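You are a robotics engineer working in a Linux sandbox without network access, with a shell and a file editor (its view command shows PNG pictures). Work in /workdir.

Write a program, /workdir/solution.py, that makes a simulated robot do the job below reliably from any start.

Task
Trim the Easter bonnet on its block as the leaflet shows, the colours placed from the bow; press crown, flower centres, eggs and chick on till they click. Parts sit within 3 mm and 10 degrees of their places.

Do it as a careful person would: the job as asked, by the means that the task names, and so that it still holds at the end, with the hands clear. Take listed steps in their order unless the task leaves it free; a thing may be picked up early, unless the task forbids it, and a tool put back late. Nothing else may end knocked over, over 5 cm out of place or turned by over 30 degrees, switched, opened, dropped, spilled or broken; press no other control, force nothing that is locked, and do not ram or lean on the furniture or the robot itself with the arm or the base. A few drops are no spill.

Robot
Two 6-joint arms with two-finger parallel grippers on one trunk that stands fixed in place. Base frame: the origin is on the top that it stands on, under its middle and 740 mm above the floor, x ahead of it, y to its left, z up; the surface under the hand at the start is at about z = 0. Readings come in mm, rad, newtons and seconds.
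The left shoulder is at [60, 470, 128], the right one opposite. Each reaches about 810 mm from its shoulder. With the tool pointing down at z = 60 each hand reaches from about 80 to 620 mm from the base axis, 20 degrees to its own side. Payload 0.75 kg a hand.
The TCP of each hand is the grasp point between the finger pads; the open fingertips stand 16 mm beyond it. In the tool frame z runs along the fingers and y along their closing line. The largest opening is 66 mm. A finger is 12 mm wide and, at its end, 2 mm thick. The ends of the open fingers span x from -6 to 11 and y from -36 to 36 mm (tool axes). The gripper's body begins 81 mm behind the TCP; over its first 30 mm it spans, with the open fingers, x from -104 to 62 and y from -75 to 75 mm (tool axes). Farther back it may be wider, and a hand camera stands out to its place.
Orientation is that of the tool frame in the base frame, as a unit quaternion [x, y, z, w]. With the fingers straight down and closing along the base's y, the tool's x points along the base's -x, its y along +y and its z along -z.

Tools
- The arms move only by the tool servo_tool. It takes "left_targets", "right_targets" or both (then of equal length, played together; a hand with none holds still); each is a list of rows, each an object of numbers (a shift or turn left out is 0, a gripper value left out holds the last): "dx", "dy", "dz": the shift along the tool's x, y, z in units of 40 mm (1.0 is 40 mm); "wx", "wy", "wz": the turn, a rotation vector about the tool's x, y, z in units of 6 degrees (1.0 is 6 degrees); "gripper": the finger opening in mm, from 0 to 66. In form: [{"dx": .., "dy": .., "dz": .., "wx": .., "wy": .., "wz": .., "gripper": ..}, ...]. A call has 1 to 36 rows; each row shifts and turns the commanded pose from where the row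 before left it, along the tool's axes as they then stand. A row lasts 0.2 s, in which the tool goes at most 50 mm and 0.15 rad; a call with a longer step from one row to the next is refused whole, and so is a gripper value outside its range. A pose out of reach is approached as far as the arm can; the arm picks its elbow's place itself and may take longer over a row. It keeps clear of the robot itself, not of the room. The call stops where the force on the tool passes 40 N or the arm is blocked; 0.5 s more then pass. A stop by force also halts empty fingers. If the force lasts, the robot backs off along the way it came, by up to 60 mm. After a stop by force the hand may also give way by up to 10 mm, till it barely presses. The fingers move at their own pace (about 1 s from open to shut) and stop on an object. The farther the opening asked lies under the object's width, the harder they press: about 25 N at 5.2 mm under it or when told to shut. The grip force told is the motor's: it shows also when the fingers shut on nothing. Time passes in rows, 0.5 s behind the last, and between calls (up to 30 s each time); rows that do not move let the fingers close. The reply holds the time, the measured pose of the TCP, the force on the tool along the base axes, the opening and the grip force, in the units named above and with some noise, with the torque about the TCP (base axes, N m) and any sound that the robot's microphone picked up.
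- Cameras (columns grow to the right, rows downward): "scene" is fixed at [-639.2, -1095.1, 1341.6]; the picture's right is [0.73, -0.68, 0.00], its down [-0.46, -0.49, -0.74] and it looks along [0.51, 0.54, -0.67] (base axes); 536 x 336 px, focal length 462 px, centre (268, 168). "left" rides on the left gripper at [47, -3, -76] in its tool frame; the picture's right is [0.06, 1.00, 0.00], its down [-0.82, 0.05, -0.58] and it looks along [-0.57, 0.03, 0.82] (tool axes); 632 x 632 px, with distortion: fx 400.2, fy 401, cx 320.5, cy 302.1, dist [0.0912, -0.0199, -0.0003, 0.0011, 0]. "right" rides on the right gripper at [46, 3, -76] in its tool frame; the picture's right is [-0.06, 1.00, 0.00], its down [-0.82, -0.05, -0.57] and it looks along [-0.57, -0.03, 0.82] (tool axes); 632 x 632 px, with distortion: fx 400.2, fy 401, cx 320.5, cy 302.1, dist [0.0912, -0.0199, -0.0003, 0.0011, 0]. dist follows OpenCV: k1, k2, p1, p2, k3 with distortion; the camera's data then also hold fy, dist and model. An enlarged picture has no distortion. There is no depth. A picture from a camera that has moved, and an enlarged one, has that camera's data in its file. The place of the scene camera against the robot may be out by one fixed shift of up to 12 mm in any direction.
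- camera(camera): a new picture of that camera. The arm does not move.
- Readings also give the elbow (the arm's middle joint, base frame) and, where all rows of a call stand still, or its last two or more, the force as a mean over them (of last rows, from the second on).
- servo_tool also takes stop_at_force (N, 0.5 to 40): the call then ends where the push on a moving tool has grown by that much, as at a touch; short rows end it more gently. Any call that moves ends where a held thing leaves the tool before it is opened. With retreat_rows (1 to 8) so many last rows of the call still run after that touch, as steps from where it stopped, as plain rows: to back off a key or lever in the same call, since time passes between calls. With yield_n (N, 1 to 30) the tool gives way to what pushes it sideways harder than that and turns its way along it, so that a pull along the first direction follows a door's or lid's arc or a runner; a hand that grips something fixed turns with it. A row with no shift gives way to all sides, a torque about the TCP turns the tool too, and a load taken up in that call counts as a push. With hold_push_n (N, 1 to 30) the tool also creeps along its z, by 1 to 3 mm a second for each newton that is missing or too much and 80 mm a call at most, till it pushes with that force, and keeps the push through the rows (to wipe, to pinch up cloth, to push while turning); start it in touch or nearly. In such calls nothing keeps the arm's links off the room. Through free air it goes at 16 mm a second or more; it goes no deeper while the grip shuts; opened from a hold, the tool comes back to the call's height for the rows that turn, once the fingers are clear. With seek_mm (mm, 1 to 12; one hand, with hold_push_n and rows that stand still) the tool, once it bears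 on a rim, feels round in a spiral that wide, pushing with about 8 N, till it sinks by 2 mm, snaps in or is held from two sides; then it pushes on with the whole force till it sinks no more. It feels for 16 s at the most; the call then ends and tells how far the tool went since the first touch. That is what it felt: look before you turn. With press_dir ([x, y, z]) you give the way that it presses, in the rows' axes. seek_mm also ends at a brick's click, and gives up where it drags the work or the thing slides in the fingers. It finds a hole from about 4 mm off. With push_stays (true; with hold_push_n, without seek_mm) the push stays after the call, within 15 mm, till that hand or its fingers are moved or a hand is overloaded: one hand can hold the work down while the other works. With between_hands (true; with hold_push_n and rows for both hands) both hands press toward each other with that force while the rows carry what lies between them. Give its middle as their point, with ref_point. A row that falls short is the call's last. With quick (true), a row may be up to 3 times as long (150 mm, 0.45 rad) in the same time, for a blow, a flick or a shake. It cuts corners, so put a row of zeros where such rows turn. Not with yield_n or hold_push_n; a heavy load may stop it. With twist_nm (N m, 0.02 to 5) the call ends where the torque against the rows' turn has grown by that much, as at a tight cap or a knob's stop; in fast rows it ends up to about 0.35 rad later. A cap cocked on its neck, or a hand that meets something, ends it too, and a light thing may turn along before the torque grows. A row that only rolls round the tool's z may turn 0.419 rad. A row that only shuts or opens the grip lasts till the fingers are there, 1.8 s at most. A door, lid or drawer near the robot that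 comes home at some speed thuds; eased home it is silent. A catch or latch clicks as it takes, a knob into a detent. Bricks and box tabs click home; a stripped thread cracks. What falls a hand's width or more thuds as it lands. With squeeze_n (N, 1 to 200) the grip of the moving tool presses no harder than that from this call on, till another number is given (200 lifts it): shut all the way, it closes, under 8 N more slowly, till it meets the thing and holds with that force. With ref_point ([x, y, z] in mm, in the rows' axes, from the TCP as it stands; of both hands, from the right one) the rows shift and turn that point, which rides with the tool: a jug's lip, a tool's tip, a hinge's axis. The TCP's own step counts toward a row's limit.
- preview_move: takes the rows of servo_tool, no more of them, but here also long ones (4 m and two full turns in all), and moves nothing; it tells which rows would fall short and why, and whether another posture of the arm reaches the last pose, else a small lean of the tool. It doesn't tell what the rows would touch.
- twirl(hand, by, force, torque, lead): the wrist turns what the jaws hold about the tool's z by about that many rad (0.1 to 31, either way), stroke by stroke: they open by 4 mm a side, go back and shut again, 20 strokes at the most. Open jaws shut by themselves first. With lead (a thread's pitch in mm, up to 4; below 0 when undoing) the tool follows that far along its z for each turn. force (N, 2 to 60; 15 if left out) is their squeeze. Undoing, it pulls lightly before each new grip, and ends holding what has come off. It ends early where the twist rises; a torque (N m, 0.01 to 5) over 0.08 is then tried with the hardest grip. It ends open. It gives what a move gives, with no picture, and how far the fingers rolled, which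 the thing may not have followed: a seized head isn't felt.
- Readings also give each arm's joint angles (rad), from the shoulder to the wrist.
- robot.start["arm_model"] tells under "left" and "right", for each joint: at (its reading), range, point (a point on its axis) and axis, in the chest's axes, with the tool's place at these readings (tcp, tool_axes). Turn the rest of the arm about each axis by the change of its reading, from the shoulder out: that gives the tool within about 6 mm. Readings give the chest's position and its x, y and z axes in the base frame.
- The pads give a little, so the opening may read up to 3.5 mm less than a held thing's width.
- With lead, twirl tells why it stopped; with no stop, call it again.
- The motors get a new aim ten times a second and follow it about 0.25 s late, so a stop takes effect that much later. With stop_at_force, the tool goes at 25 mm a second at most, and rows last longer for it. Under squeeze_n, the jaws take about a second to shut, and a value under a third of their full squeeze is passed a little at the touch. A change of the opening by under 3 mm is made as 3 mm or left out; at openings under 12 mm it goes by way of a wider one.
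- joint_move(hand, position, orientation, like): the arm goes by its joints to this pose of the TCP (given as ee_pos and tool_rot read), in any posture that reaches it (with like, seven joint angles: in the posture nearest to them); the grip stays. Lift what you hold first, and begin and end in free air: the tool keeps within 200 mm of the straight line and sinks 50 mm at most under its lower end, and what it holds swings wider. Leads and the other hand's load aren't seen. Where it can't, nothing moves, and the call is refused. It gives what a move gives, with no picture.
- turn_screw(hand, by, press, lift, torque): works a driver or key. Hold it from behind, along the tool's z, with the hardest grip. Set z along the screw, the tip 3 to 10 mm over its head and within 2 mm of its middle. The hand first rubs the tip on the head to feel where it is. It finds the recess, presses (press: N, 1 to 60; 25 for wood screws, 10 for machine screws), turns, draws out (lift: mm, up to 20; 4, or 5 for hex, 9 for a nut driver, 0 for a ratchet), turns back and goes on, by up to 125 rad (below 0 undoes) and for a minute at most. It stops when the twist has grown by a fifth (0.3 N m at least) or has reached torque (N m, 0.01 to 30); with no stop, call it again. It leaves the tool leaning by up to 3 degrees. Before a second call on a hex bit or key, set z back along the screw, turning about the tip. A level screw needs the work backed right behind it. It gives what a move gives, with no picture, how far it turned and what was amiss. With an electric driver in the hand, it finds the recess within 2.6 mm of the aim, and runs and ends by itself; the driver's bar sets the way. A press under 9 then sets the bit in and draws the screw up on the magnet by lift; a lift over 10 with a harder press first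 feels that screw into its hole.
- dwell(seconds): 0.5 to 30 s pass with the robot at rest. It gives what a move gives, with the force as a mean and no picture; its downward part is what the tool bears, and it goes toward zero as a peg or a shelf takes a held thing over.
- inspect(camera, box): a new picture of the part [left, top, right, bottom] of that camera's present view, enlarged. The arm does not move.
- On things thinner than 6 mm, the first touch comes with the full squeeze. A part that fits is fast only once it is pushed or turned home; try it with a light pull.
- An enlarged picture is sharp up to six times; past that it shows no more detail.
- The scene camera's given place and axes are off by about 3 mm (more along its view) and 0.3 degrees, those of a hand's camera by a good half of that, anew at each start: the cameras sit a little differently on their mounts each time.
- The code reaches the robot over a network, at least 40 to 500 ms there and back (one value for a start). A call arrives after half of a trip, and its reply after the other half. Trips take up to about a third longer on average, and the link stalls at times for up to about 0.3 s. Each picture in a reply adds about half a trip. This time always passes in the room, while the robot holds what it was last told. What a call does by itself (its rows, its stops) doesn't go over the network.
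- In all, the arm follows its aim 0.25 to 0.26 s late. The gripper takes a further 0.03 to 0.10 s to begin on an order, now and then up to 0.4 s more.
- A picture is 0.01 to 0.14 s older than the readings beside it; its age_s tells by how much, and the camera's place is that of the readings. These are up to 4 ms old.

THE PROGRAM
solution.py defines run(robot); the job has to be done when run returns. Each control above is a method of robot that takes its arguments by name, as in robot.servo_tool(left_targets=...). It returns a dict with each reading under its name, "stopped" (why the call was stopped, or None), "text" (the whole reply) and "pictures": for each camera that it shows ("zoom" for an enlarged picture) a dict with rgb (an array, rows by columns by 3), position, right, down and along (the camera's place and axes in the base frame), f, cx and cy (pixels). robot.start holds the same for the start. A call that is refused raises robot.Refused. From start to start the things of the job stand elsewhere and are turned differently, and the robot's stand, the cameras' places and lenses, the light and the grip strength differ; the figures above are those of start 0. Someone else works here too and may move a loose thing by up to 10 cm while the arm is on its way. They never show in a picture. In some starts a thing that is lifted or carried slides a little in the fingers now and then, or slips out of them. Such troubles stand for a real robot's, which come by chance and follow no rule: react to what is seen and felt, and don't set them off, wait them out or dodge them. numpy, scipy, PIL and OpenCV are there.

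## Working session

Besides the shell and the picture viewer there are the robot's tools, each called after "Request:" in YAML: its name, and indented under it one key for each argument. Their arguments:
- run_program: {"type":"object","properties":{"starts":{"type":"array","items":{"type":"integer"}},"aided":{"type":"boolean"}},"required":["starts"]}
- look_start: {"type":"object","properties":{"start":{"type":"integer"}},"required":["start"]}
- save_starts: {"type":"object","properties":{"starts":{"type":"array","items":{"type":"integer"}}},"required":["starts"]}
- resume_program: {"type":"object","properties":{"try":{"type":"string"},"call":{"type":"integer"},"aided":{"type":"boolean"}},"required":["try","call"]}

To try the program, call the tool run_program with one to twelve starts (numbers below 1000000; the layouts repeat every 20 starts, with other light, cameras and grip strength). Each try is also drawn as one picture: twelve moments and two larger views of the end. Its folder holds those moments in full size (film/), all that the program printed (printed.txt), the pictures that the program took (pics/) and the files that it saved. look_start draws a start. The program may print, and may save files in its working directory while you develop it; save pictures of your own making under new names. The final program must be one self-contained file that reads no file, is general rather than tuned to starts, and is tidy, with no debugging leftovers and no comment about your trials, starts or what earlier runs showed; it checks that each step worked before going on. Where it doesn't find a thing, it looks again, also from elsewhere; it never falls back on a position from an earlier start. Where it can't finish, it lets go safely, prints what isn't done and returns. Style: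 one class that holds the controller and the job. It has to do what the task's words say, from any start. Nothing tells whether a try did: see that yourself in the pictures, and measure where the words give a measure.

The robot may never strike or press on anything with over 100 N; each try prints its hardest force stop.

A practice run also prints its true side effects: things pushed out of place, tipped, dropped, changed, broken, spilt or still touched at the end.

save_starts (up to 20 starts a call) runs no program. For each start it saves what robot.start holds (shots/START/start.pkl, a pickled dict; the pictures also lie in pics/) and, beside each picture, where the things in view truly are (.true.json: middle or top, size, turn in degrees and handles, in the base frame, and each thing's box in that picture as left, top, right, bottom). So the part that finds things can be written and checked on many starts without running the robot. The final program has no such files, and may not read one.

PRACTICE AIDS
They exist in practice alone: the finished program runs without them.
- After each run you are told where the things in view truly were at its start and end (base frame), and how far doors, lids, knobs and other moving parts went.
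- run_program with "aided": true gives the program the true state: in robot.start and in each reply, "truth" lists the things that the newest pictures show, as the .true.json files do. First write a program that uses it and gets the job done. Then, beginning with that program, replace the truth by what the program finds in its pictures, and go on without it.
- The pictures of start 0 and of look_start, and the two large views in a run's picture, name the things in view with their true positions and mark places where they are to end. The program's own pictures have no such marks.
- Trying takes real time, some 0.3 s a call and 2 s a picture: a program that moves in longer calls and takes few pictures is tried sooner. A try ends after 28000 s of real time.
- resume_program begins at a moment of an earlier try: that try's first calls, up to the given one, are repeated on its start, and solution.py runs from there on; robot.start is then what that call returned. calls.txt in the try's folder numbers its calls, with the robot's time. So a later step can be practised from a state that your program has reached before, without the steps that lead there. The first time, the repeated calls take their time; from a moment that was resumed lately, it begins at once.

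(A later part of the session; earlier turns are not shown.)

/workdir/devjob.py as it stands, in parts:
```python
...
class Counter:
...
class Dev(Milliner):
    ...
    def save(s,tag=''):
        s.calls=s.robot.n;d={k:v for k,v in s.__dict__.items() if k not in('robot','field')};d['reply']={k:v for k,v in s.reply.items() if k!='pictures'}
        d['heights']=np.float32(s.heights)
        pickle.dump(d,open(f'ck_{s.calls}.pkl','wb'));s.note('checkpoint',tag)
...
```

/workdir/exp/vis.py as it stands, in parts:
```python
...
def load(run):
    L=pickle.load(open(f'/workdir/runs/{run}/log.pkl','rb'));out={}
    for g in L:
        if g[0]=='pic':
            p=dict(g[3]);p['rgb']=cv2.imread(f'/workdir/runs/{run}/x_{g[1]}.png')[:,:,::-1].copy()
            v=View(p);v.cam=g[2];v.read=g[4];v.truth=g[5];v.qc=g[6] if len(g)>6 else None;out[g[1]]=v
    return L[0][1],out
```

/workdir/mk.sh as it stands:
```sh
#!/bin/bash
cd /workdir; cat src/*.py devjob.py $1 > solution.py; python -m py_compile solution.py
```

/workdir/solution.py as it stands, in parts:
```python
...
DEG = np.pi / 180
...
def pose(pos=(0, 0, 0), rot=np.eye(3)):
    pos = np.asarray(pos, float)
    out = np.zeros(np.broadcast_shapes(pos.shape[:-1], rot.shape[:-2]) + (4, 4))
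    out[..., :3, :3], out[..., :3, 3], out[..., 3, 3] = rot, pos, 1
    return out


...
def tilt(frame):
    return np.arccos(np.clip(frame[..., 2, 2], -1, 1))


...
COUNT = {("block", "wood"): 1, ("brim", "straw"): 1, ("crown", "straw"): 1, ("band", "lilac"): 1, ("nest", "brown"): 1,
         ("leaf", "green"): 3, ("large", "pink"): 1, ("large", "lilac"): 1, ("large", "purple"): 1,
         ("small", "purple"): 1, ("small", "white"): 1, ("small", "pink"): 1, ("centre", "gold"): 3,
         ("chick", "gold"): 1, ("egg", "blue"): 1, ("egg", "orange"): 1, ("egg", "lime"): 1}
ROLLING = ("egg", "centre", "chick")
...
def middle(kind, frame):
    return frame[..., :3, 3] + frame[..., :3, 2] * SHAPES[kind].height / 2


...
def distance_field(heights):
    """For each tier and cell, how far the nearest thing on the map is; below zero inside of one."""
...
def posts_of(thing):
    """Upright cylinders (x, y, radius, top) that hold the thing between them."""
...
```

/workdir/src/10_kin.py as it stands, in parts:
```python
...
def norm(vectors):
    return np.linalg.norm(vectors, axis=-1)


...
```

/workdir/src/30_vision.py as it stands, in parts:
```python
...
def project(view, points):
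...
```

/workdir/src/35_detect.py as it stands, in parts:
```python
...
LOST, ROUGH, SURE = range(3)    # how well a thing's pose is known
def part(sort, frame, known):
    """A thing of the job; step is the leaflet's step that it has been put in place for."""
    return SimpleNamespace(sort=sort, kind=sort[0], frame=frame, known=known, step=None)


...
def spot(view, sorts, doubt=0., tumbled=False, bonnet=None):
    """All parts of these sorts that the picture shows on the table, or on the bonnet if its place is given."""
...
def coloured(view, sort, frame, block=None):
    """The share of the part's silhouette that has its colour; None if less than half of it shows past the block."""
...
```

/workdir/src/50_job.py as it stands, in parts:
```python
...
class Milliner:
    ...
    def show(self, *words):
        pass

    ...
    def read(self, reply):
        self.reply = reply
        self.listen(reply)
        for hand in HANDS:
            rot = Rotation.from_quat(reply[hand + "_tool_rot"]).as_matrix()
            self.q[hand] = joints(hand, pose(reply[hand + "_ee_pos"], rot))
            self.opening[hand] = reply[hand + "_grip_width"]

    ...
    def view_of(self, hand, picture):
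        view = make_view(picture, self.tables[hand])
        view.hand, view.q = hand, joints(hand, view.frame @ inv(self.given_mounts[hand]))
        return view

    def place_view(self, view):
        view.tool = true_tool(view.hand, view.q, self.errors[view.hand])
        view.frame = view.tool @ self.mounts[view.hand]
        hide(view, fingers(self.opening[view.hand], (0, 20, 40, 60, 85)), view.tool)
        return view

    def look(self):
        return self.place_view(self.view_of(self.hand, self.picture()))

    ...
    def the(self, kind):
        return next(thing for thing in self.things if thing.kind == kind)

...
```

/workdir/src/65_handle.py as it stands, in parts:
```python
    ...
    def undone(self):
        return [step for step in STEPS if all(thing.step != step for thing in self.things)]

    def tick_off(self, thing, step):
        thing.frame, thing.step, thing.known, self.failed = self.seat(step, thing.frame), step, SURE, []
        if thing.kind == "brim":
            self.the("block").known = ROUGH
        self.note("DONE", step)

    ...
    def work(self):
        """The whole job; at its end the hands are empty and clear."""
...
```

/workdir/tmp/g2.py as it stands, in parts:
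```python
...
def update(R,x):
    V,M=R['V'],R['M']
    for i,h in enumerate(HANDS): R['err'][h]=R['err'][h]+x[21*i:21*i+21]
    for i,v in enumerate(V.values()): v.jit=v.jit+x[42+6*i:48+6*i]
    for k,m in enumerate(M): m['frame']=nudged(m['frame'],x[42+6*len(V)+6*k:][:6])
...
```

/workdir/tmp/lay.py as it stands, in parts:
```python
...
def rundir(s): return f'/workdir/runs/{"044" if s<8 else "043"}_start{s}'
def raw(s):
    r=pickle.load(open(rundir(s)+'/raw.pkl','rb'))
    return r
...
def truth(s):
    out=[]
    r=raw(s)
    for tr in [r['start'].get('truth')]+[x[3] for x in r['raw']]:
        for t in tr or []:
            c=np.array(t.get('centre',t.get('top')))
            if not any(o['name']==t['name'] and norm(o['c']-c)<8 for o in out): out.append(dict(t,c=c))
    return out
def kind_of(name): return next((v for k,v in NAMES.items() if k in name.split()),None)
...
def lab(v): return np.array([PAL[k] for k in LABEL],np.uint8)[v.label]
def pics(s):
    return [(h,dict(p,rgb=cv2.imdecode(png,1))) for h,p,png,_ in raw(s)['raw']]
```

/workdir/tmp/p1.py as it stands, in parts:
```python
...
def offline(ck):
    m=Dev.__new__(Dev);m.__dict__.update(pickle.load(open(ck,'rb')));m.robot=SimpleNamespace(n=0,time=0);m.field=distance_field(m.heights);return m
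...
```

```bash
cd /workdir; cat src/65_handle.py; cat devjob.py exp/full.py exp/sv.py rs.sh tmp/lay.py tmp/p2.py tmp/crop.py
```

```text
    # ------------------------------------------------------------ handling

    def pick(self, thing, move):
        """Look at the part from close by, take it and lift it. False if it wasn't as expected."""
        def grip_on_it():
            return most_like(grips(thing.kind, thing.frame)[0], move.tool)

        self.use(move.hand)
        tool, lift = move.tool, UP * (move.tool[2, 3] - grip_on_it()[2, 3])
        above = UP * (np.max(posts_of(thing)[:1 if thing.kind == "crown" else None, 3]) + 6 - carry(tool, FINGERTIP[None])[0, 2])
        self.travel(self.near(shifted(tool, UP * (110 if thing.kind == "brim" else HOVER))), astride(move.width))
        for stage in range(4):
            if not self.refit(thing):
                return False
            aimed, tool = tool, shifted(grip_on_it(), lift)
            if norm(gap(tool, move.tool)[:3]) > 12:
                return False
            if stage and norm(gap(tool, aimed)[:2]) < 1:
                break
            self.settle(shifted(tool, above), tolerance=0.7)
        left = self.lower(tool)
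        self.relax()
        if left > 3 + (len(self.failed) > 1) or not self.refit(thing):
            self.note("not down", left)
            return False
        self.grip(SOFT.get(thing.kind))
        self.note("gripped", thing.kind, left, self.opening[self.hand], self.reply[self.hand + "_finger_force"], gap(self.tool(), tool)[:3])
        if not (0.6 if thing.kind in SOFT else 0.85) * move.width - 2 < self.opening[self.hand] < move.width + 4:
            self.set_fingers(astride(move.width), 2)
            return False
        self.held, thing.hold, thing.hold_quality, thing.width = thing, inv(self.tool()) @ thing.frame, 0.7, move.width
        thing.hold[1, 3] -= middle(thing.kind, thing.hold)[1]
        self.rise(30)
        self.check_hold(self.look())
        return True

    def nudge(self, thing):
        """Push a part that can't be gripped where it lies."""
        hand, start, end = self.plan_nudge(thing)
        self.failed.append((hand, start))
        self.use(hand)
        self.travel(self.near(shifted(start, UP * HOVER)))
        self.grip()
        self.settle(shifted(start, UP * 25), tolerance=1.5)
        thing.known = ROUGH
        if self.lower(start) < 5:
            thing.frame = shifted(thing.frame, 0.5 * gap(end, start)[:3])
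            self.glide(end, 4, may_stop=True)
            self.glide(start, 8)
        self.rise(HOVER)

    def let_go(self, height=HOVER):
        """Open the fingers a little and draw them off upward."""
        self.relax()
        thing, self.held = self.held, None
        thing.frame, thing.known = self.tool() @ thing.hold, ROUGH
        self.set_fingers(max(self.opening[self.hand] + 4.5, thing.width + 3.5), 2)
        self.rise(height, 7)

    def put(self, goal):
        """Set the held part down on the table."""
        thing = self.held
        self.travel(self.near(shifted(goal, UP * 25) @ inv(thing.hold)))
        if thing.known == SURE:
            self.check_hold(self.look())
        tool = goal @ inv(thing.hold)
        if lean_of(tool) > MAX_LEAN + 0.1:
            return
        self.settle(shifted(tool, UP * 8), tolerance=5)
        left = self.lower(tool, 1.)
        self.note("put", left, gap(self.tool() @ thing.hold, goal) * [1, 1, 1, 57, 57, 57])
        steady = thing.known == SURE and left < 3 and tilt(goal) < 0.01 and thing.kind != "chick"
        self.let_go(35)
        if steady:
            thing.frame, thing.known = standing([*thing.frame[:2, 3], 0], heading(thing.frame[:3, 0])), SURE

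    def set_down(self):
        """Lay the held part on the table, however it sits in the fingers."""
        thing, spots = self.held, self.free_spots(self.held)
        tools = pose(spots + UP * 60, downward(heading(spots - SHOULDER[self.hand])))
        tool = tools[np.argmin(self.effort(self.hand, tools, WIDEST, self.room()))]
        fall = min(levels(thing.kind, tool @ thing.hold).min(), carry(tool, FINGERTIP[None])[0, 2] - 3)
        self.put(shifted(tool @ thing.hold, -UP * fall))

    def sighting(self, tool, point):
        """The tool's pose, shifted sideways so that its camera sees the point past what it holds."""
        camera, ray = (tool @ self.mounts[self.hand])[:3, 3], tool[:3, 2] - 0.1 * tool[:3, 0]
        return shifted(tool, point - camera - ray * (point[2] - camera[2]) / ray[2])

    def slip_on(self, step, goal):
        """Bring the held part over its pin or post and lower it to its seat. False if it doesn't get there."""
        thing, (height, tip, _) = self.held, SEATS[self.held.kind]
        on_brim, clear, views = thing.kind != "brim", tip - height, []
        misses = sum(norm((tool @ thing.hold - goal)[:3, 3]) < 8 for _, tool in self.failed)
        aside = spin(2, 2.4 * misses)[:, 0] * np.clip(misses - 1, 0, 1.5)

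        def seat(lift):
            return shifted(self.seat(step, goal), UP * lift + aside * (lift > 0))

        def over(lift):
            return seat(lift) @ inv(thing.hold)

        for stage in range(2):
            if stage:
                self.travel(self.near(over(clear + 20)))
                self.glide(over(clear + 10))
            else:
                outlooks = np.array([self.near(self.sighting(over(clear + lift), seat(clear)[:3, 3]) if on_brim else over(clear + lift))
                                     for lift in range(23, 100, 8)])
                self.travel(outlooks[np.argmax(np.minimum(self.headroom(outlooks), 12))])
            views.append(self.look())
            self.check_hold(views[-1])
            if on_brim and not self.check_bonnet(views) and stage:
                self.the("block").known = ROUGH
                return False
            if lean_of(over(0)) > SEAT_LEAN + 0.15:
                return False
        self.check_below(views[0], step)
        self.settle(over(clear + 5), thing.hold[:3, 3])
        self.lower(over(clear - 8))
        self.check_hold(self.look())
        off = gap(self.tool() @ thing.hold, seat(clear - 8))
        self.note("entered", off * [1, 1, 1, 57, 57, 57], self.reply[self.hand + "_force"])
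        if off[2] < 4 and norm(off[3:5]) < 0.15:
            left = self.lower(over(0), 1.5) if thing.kind != "chick" else 0
            self.note("lowered", left, gap(self.tool(), over(0)) * [1, 1, 1, 57, 57, 57], self.reply[self.hand + "_force"])
            if left < 7 or self.clicked:
                return True
        self.rise(over(clear + 15)[2, 3] - self.tool()[2, 3], 5)
        if not on_brim:
            self.the("block").known = ROUGH
        return False

    def press(self):
        """Push down, harder and harder, till there is a click."""
        start = self.tool()
        for _ in range(12):
            if self.clicked or self.reply[self.hand + "_force"][2] > 32 or start[2, 3] - self.tool()[2, 3] > 10:
                break
            if not self.sink(3, may_stop=True):
                break
            self.note("press", gap(self.tool(), start)[:3], self.reply[self.hand + "_force"])

    def tap(self, thing, step):
        """Press the part on its pin home with the fingertips. True if it clicked."""
        point, opening = CLICKING[thing.kind]
        rots = downward(np.arange(24)[:, None] * np.pi / 12, LEANS[[0, 1, 3]]).reshape(-1, 3, 3)

        def tools():
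            return pose(carry(thing.frame, point[None]) - rots @ FINGERTIP, rots)

        room = self.room(thing, *self.stack(step))
        costs = [self.effort(hand, tools(), opening, room) + 10 * lean_of(tools()) ** 2 + (hand != self.hand) for hand in HANDS]
        side, k = np.unravel_index(np.argmin(costs), np.shape(costs))
        self.failed.append((HANDS[side], tools()[k]))
        self.use(HANDS[side])
        self.travel(self.near(shifted(tools()[k], UP * HOVER)))
        self.clicked = False
        self.refit(thing)
        self.set_fingers(opening, 2, squeeze_n=200)
        self.settle(shifted(tools()[k], UP * 5), tolerance=0.7)
        self.lower(tools()[k], 1.)
        self.press()
        self.relax()
        self.rise(35)
        return self.clicked

    # ------------------------------------------------------------ the steps

    def undone(self):
        return [step for step in STEPS if all(thing.step != step for thing in self.things)]

    def tick_off(self, thing, step):
        thing.frame, thing.step, thing.known, self.failed = self.seat(step, thing.frame), step, SURE, []
        if thing.kind == "brim":
            self.the("block").known = ROUGH
        self.note("DONE", step)

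    def next_part(self, step):
        """The part to deal with next: one astray on the bonnet or under its brim, else the step's own or what lies in that."""
        block = self.the("block").frame[:3, 3]
        loose = [thing for thing in self.things if not thing.step and thing.kind != "block"]
        own = [thing for thing in loose if thing.sort == step[0]]
        urgent = [thing for thing in own if thing.known == LOST]
        urgent += [thing for thing in loose if thing.known != LOST and thing.kind != "brim"
                   and norm((middle(thing.kind, thing.frame) - block)[:2]) < 95 + SHAPES[thing.kind].radius]
        thing = urgent[0] if urgent else own[0] if len(own) == 1 else min(own, key=lambda thing: self.plan(thing, step).cost)
        return next((other for other in loose if LOST not in (thing.known, other.known) and rides(other, thing)), thing)

    def fetch(self, step):
        """With empty hands, do what the step calls for next: look for its part, press it home, free it or pick it up."""
        thing = self.next_part(step)
        if thing.known != SURE:
            self.locate(thing)
        elif thing.sort == step[0] and self.in_place(thing, step):
            if thing.kind in CLICKING and not any(self.tap(thing, step) for _ in range(3)):
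                print(f"The {thing.sort[1]} {thing.kind} was pressed hard, but no click was heard.")
            self.tick_off(thing, step)
        else:
            move, place = self.plan(thing, step), middle(thing.kind, thing.frame)
            misses = sum(norm(tool[:3, 3] - place) < 45 for _, tool in self.failed)
            self.note("move", step, thing.sort, move.cost, *([move.hand, move.seating, lean_of(move.tool) / DEG, tilt(move.goal) / DEG] if move.cost < np.inf else []), place, tilt(thing.frame) / DEG)
            if move.cost > 90 or misses % 5 == 4:
                return self.nudge(thing)
            self.failed.append((move.hand, move.tool))
            if self.pick(thing, move):
                self.failed.pop()
            else:
                thing.known = ROUGH
                self.rise(35)

    def deliver(self, step):
        """Seat the held part, or put it down where it can be taken better."""
        thing, self.clicked = self.held, False
        move = self.plan(thing, step) if thing.known == SURE == self.the("block").known else None
        if move is None or move.cost == np.inf:
            self.set_down()
        elif not move.seating:
            self.put(move.goal)
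        elif not self.slip_on(step, move.goal):
            self.failed.append((self.hand, move.goal @ inv(thing.hold)))
        else:
            if thing.kind in CLICKING and thing.kind != "chick" and not self.clicked:
                self.grip()
                self.press()
            self.let_go()
            if self.clicked if thing.kind in CLICKING else thing.kind == "brim" or self.check_seat(thing, step):
                self.tick_off(thing, step)

    def recover(self):
        """After a mishap, feel whether the part is still in the fingers, and draw the hand up."""
        thing = self.held
        if thing:
            self.set_fingers(0, 8)
            if self.opening[self.hand] < 0.4 * thing.width:
                self.held, thing.frame, thing.known = None, self.tool() @ thing.hold, LOST
                self.set_fingers(astride(thing.width, 4), 2)
        self.rise(30)
        if self.held and thing.known == SURE:
            self.check_hold(self.look())

    def trim(self):
        """Work through the steps, till all are done or one of them has had all its tries."""
        spent, shaken = Counter(), False
        while (steps := self.undone()) and spent[steps[0]] < PATIENCE:
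            spent[steps[0]] += 1
            try:
                if shaken:
                    shaken = False
                    self.recover()
                elif self.held:
                    self.deliver(steps[0])
                elif self.the("block").known != SURE:
                    self.review()
                else:
                    self.fetch(steps[0])
            except MISHAPS + (self.robot.Refused,) as mishap:
                self.note("MISHAP", mishap, self.held and self.held.sort, self.tool()[:3, 3])
                spent[steps[0]] += 4
                shaken = True

    def work(self):
        """The whole job; at its end the hands are empty and clear."""
        try:
            self.start_up()
            self.survey()
            self.trim()
            if self.held:
                self.set_down()
            self.travel(lookout(self.hand, *HOME), WIDEST)
        except MISHAPS + (self.robot.Refused,) as mishap:
            print("Stopped:", mishap)
        for (kind, colour), _ in self.undone():
            print(f"Not done: the {colour} {kind} isn't in its place.")


def run(robot):
    Milliner(robot).work()
import pickle,os,time,glob,traceback
np.set_printoptions(precision=2,suppress=True,linewidth=200)
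class Counter:
    def __init__(s,robot): s.robot=robot;s.n=0;s.start=robot.start;s.time=0;s.truth=None;s.odd=None
    def __getattr__(s,name):
        def call(**kw):
            r=getattr(s.robot,name)(**kw);s.n+=1;s.time=r.get('time_s',s.time)
            if r.get('truth'): s.truth=r['truth']
            odd=[l for l in r['text'].split('\n') if l.strip() and 'joints allow' not in l and 'stops so far' not in l and not l.startswith(('left_','right_','time_s','chest','truth'))]
            if odd and name!='camera' and odd!=s.odd: print(f'  [{s.n}] TEXT',str(odd)[:300],[k for k in r if not k.startswith(('left','right','time_s','chest','truth','text','stopped','pictures'))])
            if name!='camera': s.odd=odd
            return r
        return call
def draw(view,fits,scale=1):
    im=cv2.resize(np.clip(view.rgb[:,:,::-1],0,255).astype(np.uint8),None,fx=scale,fy=scale,interpolation=cv2.INTER_CUBIC)
    for form,frame,*txt in fits:
        P=[outline(view,s,frame)[0] for s in form.solids.values()]+[r[0][facing(view,r,frame)] for r in form.creases]
        for u in project(view,carry(frame,np.vstack(P))): cv2.circle(im,tuple(int(v) for v in np.clip((u+.5)*scale,-999,9999)),0,(0,0,255),-1)
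    return im
class Dev(Milliner):
    def __init__(s,robot,ck=None):
        c=Counter(robot)
        if ck:
            s.__dict__.update(pickle.load(open(ck,'rb')));s.robot=c;c.n=s.calls;s.clicked=False;s.field=distance_field(s.heights);s.read(robot.start if 'left_ee_pos' in robot.start else s.reply)
        else: super().__init__(c)
    def note(s,*w):
        if w[0]=='route' and w[1]<w[2]+5: return
        print(f'[{s.robot.n} {s.robot.time:.0f}s {s.hand[0]}]',*[np.round(x,2) if isinstance(x,(float,np.ndarray)) else x for x in w])
    def save(s,tag=''):
        s.calls=s.robot.n;d={k:v for k,v in s.__dict__.items() if k not in('robot','field')};d['reply']={k:v for k,v in s.reply.items() if k!='pictures'}
        d['heights']=np.float32(s.heights)
        pickle.dump(d,open(f'ck_{s.calls}.pkl','wb'));s.note('checkpoint',tag)
    def look(s):
        p=s.picture();v=s.place_view(s.view_of(s.hand,p));v.n=s.robot.n
        pickle.dump(dict(pic={k:x for k,x in p.items() if k!='rgb'},png=cv2.imencode('.png',p['rgb'])[1],hand=s.hand,opening=dict(s.opening),things=s.things,held=s.held,truth=s.robot.truth),open(f'v_{v.n}.pkl','wb'))
        return v
    def show(s,view,*fits):
        cv2.imwrite(f'd_{view.n}.jpg',draw(view,[(SHAPES.get(k,CROWNED) if isinstance(k,str) else k,f) for k,f in fits]),[cv2.IMWRITE_JPEG_QUALITY,92])
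def run(robot):
    t0=time.time();m=Dev(robot);m.start_up();m.survey();m.save('survey')
    for t in m.things: print('THING',t.sort,middle(t.kind,t.frame).round(1),round(tilt(t.frame)/DEG),round(t.score,2))
    failed=[]
    for step in STEPS:
        try:
            m.trim(step);m.save()
        except Exception as e:
            print('FAILED',step,traceback.format_exc()[-700:]);failed.append(step)
            if m.held:
                try: m.put(standing(m.free_spots(m.held)[0],0)@pose(rot=m.held.frame[:3,:3]))
                except Exception: break
            if len(failed)>3 or step[0][0] in('brim','crown'): break
    m.travel(lookout(m.hand,*HOME));m.show(m.look())
    print(' \n'*1500,'END',failed,round(time.time()-t0),'s real',round(time.process_time()),'s cpu')
class Dev2(Dev):
    def picture(s):
        p=Dev.picture(s)
        s.raw.append((s.hand,{k:x for k,x in p.items() if k!='rgb'},cv2.imencode('.png',p['rgb'])[1],s.robot.truth))
        return p
def run(robot):
    t0=time.time();m=Dev2(robot);m.raw=[];m.start_up();m.survey()
    pickle.dump(dict(raw=m.raw,start={k:v for k,v in robot.start.items()}),open('raw.pkl','wb'));del m.raw
    m.save('survey')
    print('END',len(m.things),round(time.time()-t0),'s real',round(time.process_time()),'s cpu')
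#!/bin/bash
# rs.sh RUNDIR CALL LAST
cd /workdir; sed "s#CK#$1/ck_$2.pkl#; s#LAST#$3#" exp/r.py > exp/x.py; ./mk.sh exp/x.py
import sys;sys.argv_=sys.argv;sys.argv=sys.argv[:1]
exec(open('/workdir/tmp/p1.py').read());sys.argv=sys.argv_
def rundir(s): return f'/workdir/runs/{"044" if s<8 else "043"}_start{s}'
def raw(s):
    r=pickle.load(open(rundir(s)+'/raw.pkl','rb'))
    return r
NAMES={'block':'block','brim':'brim','crown':'crown','hatband':'band','nest':'nest','leaf':'leaf','large':'large','small':'small','centre':'centre','chick':'chick','egg':'egg'}
def truth(s):
    out=[]
    r=raw(s)
    for tr in [r['start'].get('truth')]+[x[3] for x in r['raw']]:
        for t in tr or []:
            c=np.array(t.get('centre',t.get('top')))
            if not any(o['name']==t['name'] and norm(o['c']-c)<8 for o in out): out.append(dict(t,c=c))
    return out
def kind_of(name): return next((v for k,v in NAMES.items() if k in name.split()),None)
def mapimg(m,sc=2):
    h=m.heights
    im=cv2.applyColorMap(np.uint8(np.clip(h,0,100)*2.5),cv2.COLORMAP_BONE)
    im=cv2.resize(im,None,fx=sc,fy=sc,interpolation=cv2.INTER_NEAREST)
    px=lambda p:tuple(int(v) for v in ((np.array(p[:2])-CORNER)/CELL*sc+sc/2)[::-1])
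    for t in m.things:
        for x,y,r,top in posts_of(t): cv2.circle(im,px((x,y)),int(r/CELL*sc),(0,255,255) if t.kind in ROLLING else (0,200,0),1)
    cv2.circle(im,px(m.the('block').frame[:2,3]),int(95/CELL*sc),(0,0,255),1)
    return im[int((-80-CORNER[0])/CELL*sc):int((680-CORNER[0])/CELL*sc),int((-600-CORNER[1])/CELL*sc):int((850-CORNER[1])/CELL*sc)][::-1,::-1].copy()
if __name__=='__main__':
  for s in range(20):
    m=offline(rundir(s)+'/ck_54.pkl');T=truth(s)
    off=np.median([t['c']-middle(th.kind,th.frame) for t in T for th in m.things if th.kind==kind_of(t['name']) and norm(t['c']-middle(th.kind,th.frame))<30],0)
    print('start',s,len(m.things),'offset',off)
    for t in T:
        k=kind_of(t['name'])
        if not k: print('   other',t['name'],t['c'],t.get('size')) if s<0 else 0;continue
        d=[(norm(t['c']-off*[1,1,0]-middle(k,th.frame)),th) for th in m.things if th.kind==k]
        e,th=min(d,key=lambda x:x[0],default=(99,None))
        if e>4 or (t['c'][2]>13.5 and k in ROLLING) or (k=='centre' and t['c'][2]>9): print('   ',t['name'],t['c'],t.get('tilt'),'err %.1f'%e,th and middle(k,th.frame)+off*[1,1,0],th and round(tilt(th.frame)/DEG))
    cv2.imwrite(f'tmp/map{s}.png',mapimg(m))
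PAL={"table":(133,122,106),"white":(255,255,255),"blue":(255,120,0),"purple":(150,30,90),"lilac":(230,150,200),"pink":(170,130,255),"red":(30,0,220),"orange":(0,130,255),"brown":(40,60,110),"wood":(100,160,210),"straw":(120,220,230),"gold":(0,200,255),"green":(40,110,20),"lime":(40,220,100),"dark":(0,0,0)}
def lab(v): return np.array([PAL[k] for k in LABEL],np.uint8)[v.label]
def pics(s):
    return [(h,dict(p,rgb=cv2.imdecode(png,1))) for h,p,png,_ in raw(s)['raw']]
__name__='x';exec(open('/workdir/tmp/lay.py').read())
Dev.note=lambda s,*w:None
for s in map(int,sys.argv[1:]):
    m=offline(rundir(s)+'/ck_54.pkl');out=[];n=0;t0=time.time()
    for sort,c in COUNT.items():
        if sum(t.sort==sort for t in m.things)<c: out.append(f'MISSING {sort}')
    for step in STEPS:
        for k in range(6):
            loose=[t for t in m.things if t.sort==step[0] and not t.step]
            if not loose: break
            th=min(loose,key=lambda t:m.plan(t,step).cost) if len(loose)>1 else loose[0]
            own=th
            th=next((o for o in m.things if rides(o,th)),th)
            mv=m.plan(th,step)
            if mv.cost==np.inf or k==5:
                tk={h:v[2].min() for h,v in m.takings(th,th.frame).items()}
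                out.append(f'INF {step[0]} via {th.sort} {middle(th.kind,th.frame).round()} tilt {tilt(th.frame)/DEG:.0f} {tk}')
                if th is not own: th.frame=standing(m.free_spots(th)[0],0);continue
                th.frame=m.seat(step);th.step=step;break
            n+=1;m.hand=mv.hand
            if mv.cost>24: out.append(f'high {th.sort} {mv.cost:.0f} {middle(th.kind,th.frame).round()}')
            th.frame=mv.goal
            if mv.seating: th.step=step;break
    print(s,'moves',n,'%.0fs'%(time.time()-t0),*out,sep='\n    ' if out else ' ',flush=True)
__name__='x';exec(open('/workdir/tmp/lay.py').read())
def loadv(run,n,m=None):
    d=pickle.load(open(f'/workdir/runs/{run}/v_{n}.pkl','rb'))
    if m is None:
        cks=sorted(glob.glob(f'/workdir/runs/{run}/ck_*.pkl'),key=lambda f:int(f.split('_')[-1][:-4]))
        m=Dev.__new__(Dev);m.__dict__.update(pickle.load(open(cks[0],'rb')));m.robot=SimpleNamespace(n=0,time=0)
    m.hand,m.opening,m.things,m.held=d['hand'],d['opening'],d['things'],d['held']
    p=dict(d['pic'],rgb=cv2.imdecode(d['png'],1));v=m.place_view(m.view_of(m.hand,p));v.n=n;v.truth=d['truth'];v.raw=p['rgb']
    return m,v
def crop(v,pt,mm=28,out=256,img=None):
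    u=project(v,np.array(pt)[None])[0];r=mm*v.focal[0]/norm(pt-v.frame[:3,3]);s=out/(2*r)
    M=np.array([[s,0,out/2-s*u[0]],[0,s,out/2-s*u[1]]])
    return cv2.warpAffine(v.raw[:,:,::-1].copy() if img is None else img,M,(out,out),flags=cv2.INTER_CUBIC if img is None else cv2.INTER_NEAREST)
def grid(ims,cols,f='/workdir/tmp/m.png'):
    while len(ims)%cols: ims.append(np.zeros_like(ims[0]))
    cv2.imwrite(f,np.vstack([np.hstack(ims[k:k+cols]) for k in range(0,len(ims),cols)]))
def txt(im,t): cv2.putText(im,str(t),(3,13),0,0.42,(0,0,255),1,cv2.LINE_AA);return im
```

```bash
cd /workdir; cat tmp/p1.py; ls runs | tail -30; ls runs/044_start0; tail -20 runs/044_start0/printed.txt; ls start0/pics; ls old old/src_a; grep -n "Refused" -r old/src_a dev.py exp/*.py | head
```

```text
import glob,sys
for _f in sorted(glob.glob('/workdir/src/*.py'))+['/workdir/devjob.py']: exec(compile(open(_f).read(),_f,'exec'))
def offline(ck):
    m=Dev.__new__(Dev);m.__dict__.update(pickle.load(open(ck,'rb')));m.robot=SimpleNamespace(n=0,time=0);m.field=distance_field(m.heights);return m
if __name__=='__main__' and len(sys.argv)>1:
  for ck in sys.argv[1:]:
    m=offline(ck)
    for step in STEPS:
        th=[t for t in m.things if t.sort==step[0] and not t.step][0];t0=time.time();mv=m.plan(th,step)
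        print(step,'%.1f'%mv.cost,*( [mv.hand,mv.seating,mv.goal[:3,3],round(lean_of(mv.tool)/DEG),round(tilt(mv.goal)/DEG)] if mv.cost<1e9 else []),'%.1fs'%(time.time()-t0))
        th.frame=m.seat(step);th.step=step
035_start1
036_start1
037_start1
038_start1
039_start1
040_start1
041_start1
042_start0
042_start2
042_start3
043_start10
043_start11
043_start12
043_start13
043_start14
043_start15
043_start16
043_start17
043_start18
043_start19
043_start8
043_start9
044_start0
044_start1
044_start2
044_start3
044_start4
044_start5
044_start6
044_start7
calls.txt
ck_54.pkl
film
film.png
pics
printed.txt
raw.pkl
solution.py
[54 134s r] checkpoint survey
END 21 211 s real 37 s cpu
000_left.json
000_left.png
000_right.json
000_right.png
000_scene.json
000_scene.png
old:
src_a

old/src_a:
10_kin.py
20_shapes.py
30_vision.py
35_detect.py
40_space.py
45_grips.py
50_job.py
```

View /workdir/start0/pics/000_scene.png

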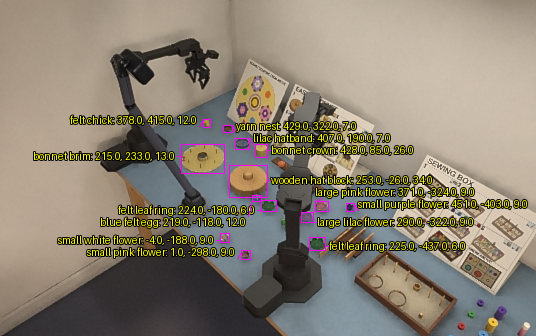

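```bash
cd /workdir; python - <<'E'
s=open('devjob.py').read()
s=s.replace("class Counter:","class Cap(BaseException): pass\nclass Tap:").replace("c=Counter(robot)","c=Tap(robot)")
s=s.replace("s.truth=None;s.odd=None","s.truth=None;s.odd=None;s.Refused=robot.Refused;s.cap=1e9;s.t0=time.time();s.real=1e9")
s=s.replace("            r=getattr(s.robot,name)(**kw)","            if s.time>s.cap or time.time()-s.t0>s.real: raise Cap()\n            r=getattr(s.robot,name)(**kw)")
s=s.replace("s.field=distance_field(s.heights);s.read","s.field=distance_field(s.heights);patch(s);s.read")
s+='''    def tick_off(s,thing,step):
        super().tick_off(thing,step);s.save()
def patch(m):
    if not hasattr(m,'failed'): m.failed=[]
    m.held=getattr(m,'held',None)
    for t in m.things:
        if not hasattr(t,'known'): t.known=ROUGH if t.kind in ROLLING else SURE
    for sort,count in COUNT.items():
        m.things+=[part(sort,pose([300,0,0]),LOST) for _ in range(count-sum(t.sort==sort for t in m.things))]
'''
s=s.replace("        if w[0]=='route' and w[1]<w[2]+5: return\n","        if w[0]=='route' and w[1]<w[2]+5: return\n        if w[0]=='MISHAP':\n            s.mishaps=getattr(s,'mishaps',0)+1;w=(*w,'@',' < '.join(f'{f.name}:{f.lineno}' for f in traceback.extract_tb(w[1].__traceback__)[::-1]))\n")
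open('devjob.py','w').write(s)
s=open('tmp/p1.py').read()
s=s.replace("m.field=distance_field(m.heights);return m","m.field=distance_field(m.heights);patch(m);return m")
open('tmp/p1.py','w').write(s)
s=open('tmp/lay.py').read()
s=s.replace("for x,y,r,top in posts_of(t)","for x,y,r,top,_ in posts_of(t)")
open('tmp/lay.py','w').write(s)
E
cat > exp/full.py <<'E'
class Dev2(Dev):
    def survey(s):
        super().survey();s.save('survey')
        for t in s.things: print('THING',t.sort,middle(t.kind,t.frame).round(1),round(tilt(t.frame)/DEG),t.known)
def run(robot):
    t0=time.time();m=Dev2(robot);m.robot.cap=3600;end=''
    try:
        m.work();m.show(m.look())
    except Cap: end='CAP'
    except Exception: end=traceback.format_exc()[-600:];print(traceback.format_exc())
    print(' \n'*1500,'END',end,'undone',len(m.undone()),'mishaps',getattr(m,'mishaps',0),m.robot.n,'calls',round(m.robot.time),'s sim',round(time.time()-t0),'s real',round(time.process_time()),'s cpu')
E
./mk.sh exp/full.py && echo ok; python -m pyflakes solution.py 2>&1 | head -20; tail -c 200 src/50_job.py | cat -A | tail -3
```

```text
ok
python3.13: No module named pyflakes
            hide(view, SHAPES[thing.kind], view.tool @ thing.hold if thing is self.held else thing.frame, 4)$
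        return view$
$
```

```bash
cd /workdir; sed -i '1i\\' src/55_look.py; cat > tmp/lint.py <<'E'
import ast,sys,builtins,symtable,re
src=open(sys.argv[1]).read();top=symtable.symtable(src,'x','exec')
defined={s.get_name() for s in top.get_symbols() if s.is_assigned() or s.is_imported() or s.is_namespace()}|set(dir(builtins))
used=set()
def walk(t):
    for s in t.get_symbols():
        if s.is_global() and s.is_referenced() or (t is top and s.is_referenced()):
            used.add(s.get_name())
            if s.get_name() not in defined: print('undefined',s.get_name(),t.get_name(),t.get_lineno())
        elif t is not top and s.is_local() and not s.is_referenced() and not s.is_namespace() and s.get_name() not in('_','self') and not any(s.get_name() in [x.get_name() for x in c.get_symbols()] for c in t.get_children()): print('unused local',s.get_name(),t.get_name())
    for c in t.get_children(): walk(c)
walk(top)
print('unused globals',defined-used-set(dir(builtins)))
tree=ast.parse(src)
for c in tree.body:
    if isinstance(c,ast.ClassDef):
        meth={f.name for f in c.body if isinstance(f,ast.FunctionDef)}
        at=[n for n in ast.walk(c) if isinstance(n,ast.Attribute) and isinstance(n.value,ast.Name) and n.value.id=='self']
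        st={n.attr for n in at if isinstance(n.ctx,ast.Store)};ld={n.attr for n in at if isinstance(n.ctx,ast.Load)}
        print('undefined attrs',ld-st-meth,'unused',(st|meth)-ld)
E
cat src/*.py > tmp/all.py; python tmp/lint.py tmp/all.py
cat > tmp/s1.py <<'E'
__name__='x';exec(open('/workdir/tmp/lay.py').read())
for s in map(int,sys.argv[1:]):
    r=raw(s);P=iter(pics(s));t0=time.time()
    m=Dev(SimpleNamespace(start=r['start'],Refused=KeyError))
    m.follow=lambda *a,**k:None;m.picture=lambda:next(P)[1]
    old=offline(rundir(s)+'/ck_54.pkl');m.q,m.command,m.opening=old.q,old.command,old.opening
    m.survey();del m.follow,m.picture
    m.calls=54;d={k:v for k,v in m.__dict__.items() if k not in('robot','field')};d['reply']=old.reply;d['heights']=np.float32(m.heights)
    pickle.dump(d,open(f'/workdir/tmp/ck{s}.pkl','wb'))
    T=truth(s)
    off=np.median([t['c']-middle(th.kind,th.frame) for t in T for th in m.things if th.kind==kind_of(t['name']) and norm(t['c']-middle(th.kind,th.frame))<30],0)
    print('start',s,'lost',[t.sort for t in m.things if t.known==LOST],'offset',off,'%.0fs'%(time.time()-t0))
    for t in T:
        k=kind_of(t['name'])
        if not k: continue
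        d=[(norm(t['c']-off*[1,1,0]-middle(k,th.frame)),th) for th in m.things if th.kind==k]
        e,th=min(d,key=lambda x:x[0],default=(99,None))
        if e>6: print('   ',t['name'],t['c'],t.get('tilt'),'err %.1f'%e,th and middle(k,th.frame)+off*[1,1,0],th and round(tilt(th.frame)/DEG),flush=True)
E
(OMP_NUM_THREADS=1 python tmp/s1.py 0 1 2 3 4 5 6 7 8 9 > tmp/s1a.txt 2>&1 &  OMP_NUM_THREADS=1 python tmp/s1.py 10 11 12 13 14 15 16 17 18 19 > tmp/s1b.txt 2>&1; wait); cat tmp/s1a.txt tmp/s1b.txt
```

```text
unused local count lathe
unused local at lathe
unused local press squashed
unused local root cup
unused local length cup
unused local curl cup
unused local along cup
unused local inward cup
unused local petal cup
unused local stave tube
unused local side bow_loop
unused local form fit
unused local colour fit
unused local .0 genexpr
unused local red toward_bow
unused local .0 genexpr
unused local .0 genexpr
unused local .0 genexpr
unused local .0 genexpr
unused local .0 genexpr
unused local .0 genexpr
unused local block gather
unused local shown gather
unused local .0 genexpr
unused local .0 genexpr
unused local .0 genexpr
unused local .0 genexpr
unused local errors calibrate
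unused local .0 genexpr
unused local .0 genexpr
unused local .0 genexpr
unused local level grips
unused local length grips
unused local step between
unused local .0 genexpr
unused local .0 genexpr
unused local .0 genexpr
unused local .0 genexpr
unused local .0 genexpr
unused local words note
unused local words show
unused local .0 genexpr
unused local axis near
unused local .0 genexpr
unused local .0 genexpr
unused local doubt survey
unused local sorts survey
unused local .0 genexpr
unused local thing alike
unused local cost look_at
unused local .0 genexpr
unused local .0 genexpr
unused local .0 genexpr
unused local .0 genexpr
unused local held check_bonnet
unused local on_top check_bonnet
unused local .0 genexpr
unused local .0 genexpr
unused local .0 genexpr
unused local .0 genexpr
unused local room takings
unused local .0 genexpr
unused local step stack
unused local .0 genexpr
unused local .0 genexpr
unused local .0 genexpr
unused local room tap
unused local .0 genexpr
unused local block next_part
unused local .0 genexpr
unused local .0 genexpr
unused local .0 genexpr
unused globals {'run'}
undefined attrs set() unused {'work', '__init__'}
Traceback (most recent call last):
  File "/workdir/tmp/s1.py", line 1, in <module>
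    __name__='x';exec(open('/workdir/tmp/lay.py').read())
                 ~~~~^^^^^^^^^^^^^^^^^^^^^^^^^^^^^^^^^^^^
  File "<string>", line 2, in <module>
  File "<string>", line 2, in <module>
  File "/workdir/src/55_look.py", line 2
    def alike(self, thing):
IndentationError: unexpected indent
Traceback (most recent call last):
  File "/workdir/tmp/s1.py", line 1, in <module>
    __name__='x';exec(open('/workdir/tmp/lay.py').read())
                 ~~~~^^^^^^^^^^^^^^^^^^^^^^^^^^^^^^^^^^^^
  File "<string>", line 2, in <module>
  File "<string>", line 2, in <module>
  File "/workdir/src/55_look.py", line 2
    def alike(self, thing):
IndentationError: unexpected indent
```

```bash
cd /workdir; sed -i "/unused local/d" tmp/lint.py; cat > tmp/p1.py <<'E'
import glob,sys,linecache
_s=''.join(open(_f).read() for _f in sorted(glob.glob('/workdir/src/*.py'))+['/workdir/devjob.py'])
linecache.cache['/ALL']=(len(_s),None,_s.splitlines(True),'/ALL');exec(compile(_s,'/ALL','exec'))
def offline(ck):
    m=Dev.__new__(Dev);m.__dict__.update(pickle.load(open(ck,'rb')));m.robot=SimpleNamespace(n=0,time=0);m.field=distance_field(m.heights);patch(m);return m
E
(OMP_NUM_THREADS=1 python tmp/s1.py 0 1 2 3 4 5 6 7 8 9 > tmp/s1a.txt 2>&1 &  OMP_NUM_THREADS=1 python tmp/s1.py 10 11 12 13 14 15 16 17 18 19 > tmp/s1b.txt 2>&1; wait); cat tmp/s1a.txt tmp/s1b.txt
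```

```text
start 0 lost [] offset [-11.39  -2.34   0.46] 40s
start 1 lost [] offset [-1.49 -0.32  0.23] 30s
start 2 lost [] offset [ 4.   -4.29  0.32] 26s
start 3 lost [] offset [-3.46 -1.32  0.54] 35s
start 4 lost [] offset [-1.97 -0.1   0.3 ] 28s
start 5 lost [] offset [-4.5   0.2   0.17] 40s
start 6 lost [] offset [ 3.14 -3.09  0.12] 42s
start 7 lost [] offset [0.   0.43 0.38] 36s
start 8 lost [] offset [-5.13  1.1   0.32] 27s
start 9 lost [] offset [0.33 1.58 0.27] 25s
start 10 lost [] offset [-4.32 -3.36  0.3 ] 28s
start 11 lost [] offset [1.6  2.66 0.34] 31s
    small purple flower [ 543. -270.    9.] 0 err 6.8 [ 545.44 -268.97    2.77] 0
start 12 lost [] offset [ 4.7  -1.43  0.02] 39s
start 13 lost [] offset [2.68 0.7  0.15] 30s
start 14 lost [('egg', 'orange')] offset [-6.95  0.77  0.28] 37s
start 15 lost [] offset [-1.06 -2.49  0.45] 37s
start 16 lost [] offset [1.54 0.31 0.28] 28s
start 17 lost [] offset [1.34 3.07 0.2 ] 33s
start 18 lost [] offset [-0.65  5.67  0.39] 37s
    felt chick [391. 680.  12.] 96 err 6.1 [396.97 679.96  13.34] 92
start 19 lost [] offset [-3.44  8.27  0.16] 24s
    yarn nest [394. 301.   7.] 0 err 6.3 [400.23 301.01   6.2 ] 1
    felt chick [417. 209.  12.] 97 err 6.0 [422.98 208.36  11.94] 94
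```

```bash
cd /workdir; cat > tmp/s2.py <<'E'
__name__='x';exec(open('/workdir/tmp/lay.py').read())
s=int(sys.argv[1]);sort=(sys.argv[2],sys.argv[3])
m=offline(f'tmp/ck{s}.pkl');old=offline(rundir(s)+'/ck_54.pkl')
print([(t.sort,middle(t.kind,t.frame),tilt(t.frame)/DEG) for t in old.things if t.sort==sort])
print([(t.sort,middle(t.kind,t.frame),tilt(t.frame)/DEG) for t in m.things if t.sort==sort])
print([(t['name'],t['c']) for t in truth(s) if sort[1] in t['name'] or 'block' in t['name']])
th=[t for t in old.things if t.sort==sort][0]
views=[m.place_view(m.view_of(h,p)) for h,p in pics(s)]
ims=[]
for k,v in enumerate(views):
    u=project(v,middle(th.kind,th.frame)[None])[0]
    if (u>0).all() and (u<632).all():
        print(k,coloured(v,sort,th.frame,m.the('block')),[(round(f.quality,2),middle(f.sort[0],f.frame),round(tilt(f.frame)/DEG)) for f in spot(v,[sort])])
        M=np.array([[3,0,96-3*u[0]],[0,3,96-3*u[1]]]);ims+=[cv2.warpAffine(np.uint8(np.clip(v.rgb[:,:,::-1],0,255)),M,(192,192)),cv2.warpAffine(lab(v),M,(192,192),flags=0)]
while len(ims)%6: ims.append(ims[0]*0)
cv2.imwrite('tmp/m.png',np.vstack([np.hstack(ims[k:k+6]) for k in range(0,len(ims),6)]))
E
python tmp/s2.py 14 egg orange
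```

```text
[(('egg', 'orange'), array([300.,   0.,  17.]), np.float64(0.0))]
[(('egg', 'orange'), array([300.,   0.,  17.]), np.float64(0.0))]
[('wooden hat block', array([345., 129.,  34.]))]
1 None []
2 0.0 []
3 0.0 []
4 0.0 [(np.float64(0.83), array([ 350.66, -274.82,    7.44]), 103)]
6 None []
13 None []
14 0.0 []
15 0.0 []
16 0.0 []
18 None []
```

View /workdir/tmp/m.png

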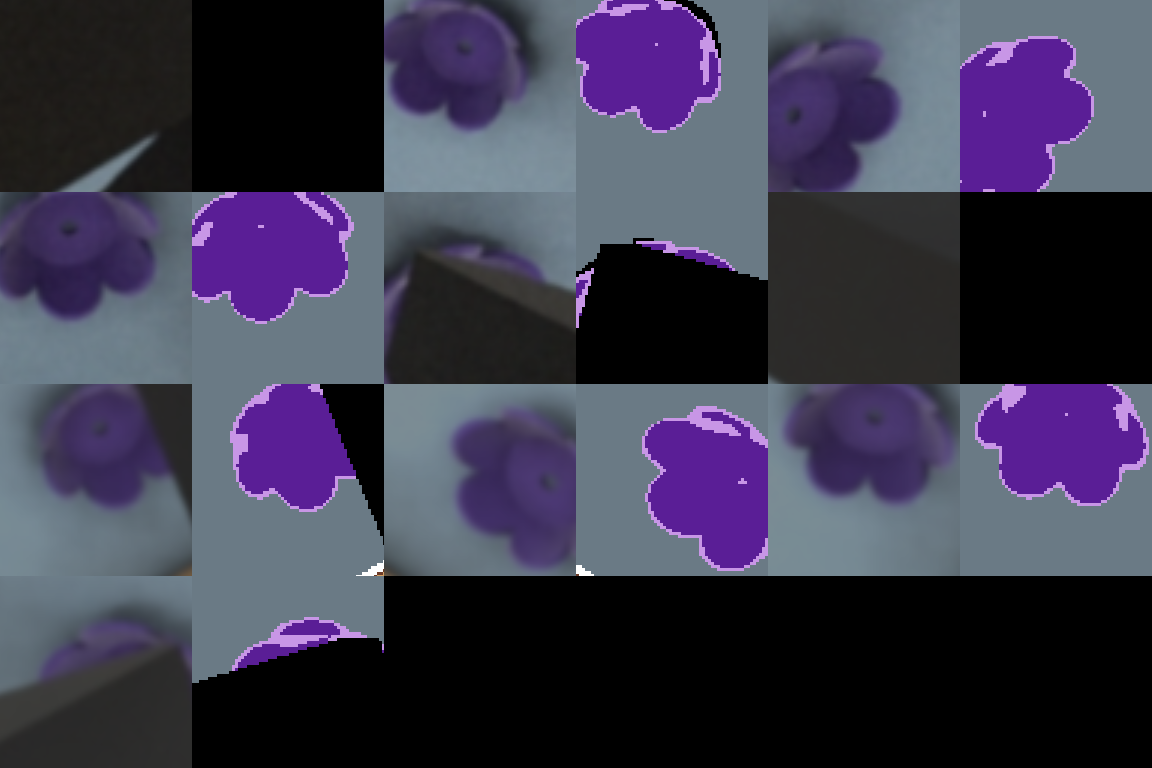

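```bash
cd /workdir; cat > tmp/s2.py <<'E'
__name__='x';exec(open('/workdir/tmp/lay.py').read())
s=int(sys.argv[1]);sort=(sys.argv[2],sys.argv[3]);pt=np.array([*map(float,sys.argv[4:7])])
m=offline(f'tmp/ck{s}.pkl')
print([(t['name'],t['c']) for t in truth(s) if norm(t['c']-pt)<90])
views=[m.place_view(m.view_of(h,p)) for h,p in pics(s)]
ims=[];S=[]
for k,v in enumerate(views):
    u=project(v,pt[None])[0];F=spot(v,[sort]);S+=F
    print(k,[(round(f.quality,2),middle(f.sort[0],f.frame),round(tilt(f.frame)/DEG)) for f in F])
    if (u>0).all() and (u<632).all():
        M=np.array([[2,0,96-2*u[0]],[0,2,96-2*u[1]]]);ims+=[cv2.warpAffine(np.uint8(np.clip(v.rgb[:,:,::-1],0,255)),M,(192,192)),cv2.warpAffine(lab(v),M,(192,192),flags=0)]
for f in S: print([coloured(v,sort,f.frame,m.the('block')) for v in views])
while len(ims)%6: ims.append(ims[0]*0)
cv2.imwrite('tmp/m.png',np.vstack([np.hstack(ims[k:k+6]) for k in range(0,len(ims),6)]))
E
python tmp/s2.py 14 egg orange 350 -275 12
```

```text
[]
0 []
1 []
2 []
3 []
4 [(np.float64(0.83), array([ 350.66, -274.82,    7.44]), 103)]
5 []
6 []
7 []
8 []
9 []
10 []
11 []
12 []
13 []
14 []
15 []
16 []
17 []
18 []
19 []
20 []
21 []
22 []
23 []
[None, None, None, None, np.float64(1.0), None, None, None, None, None, None, None, np.float64(0.19148936170212766), np.float64(0.0851063829787234), None, None, None, None, None, np.float64(0.0), None, None, None, None]
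```

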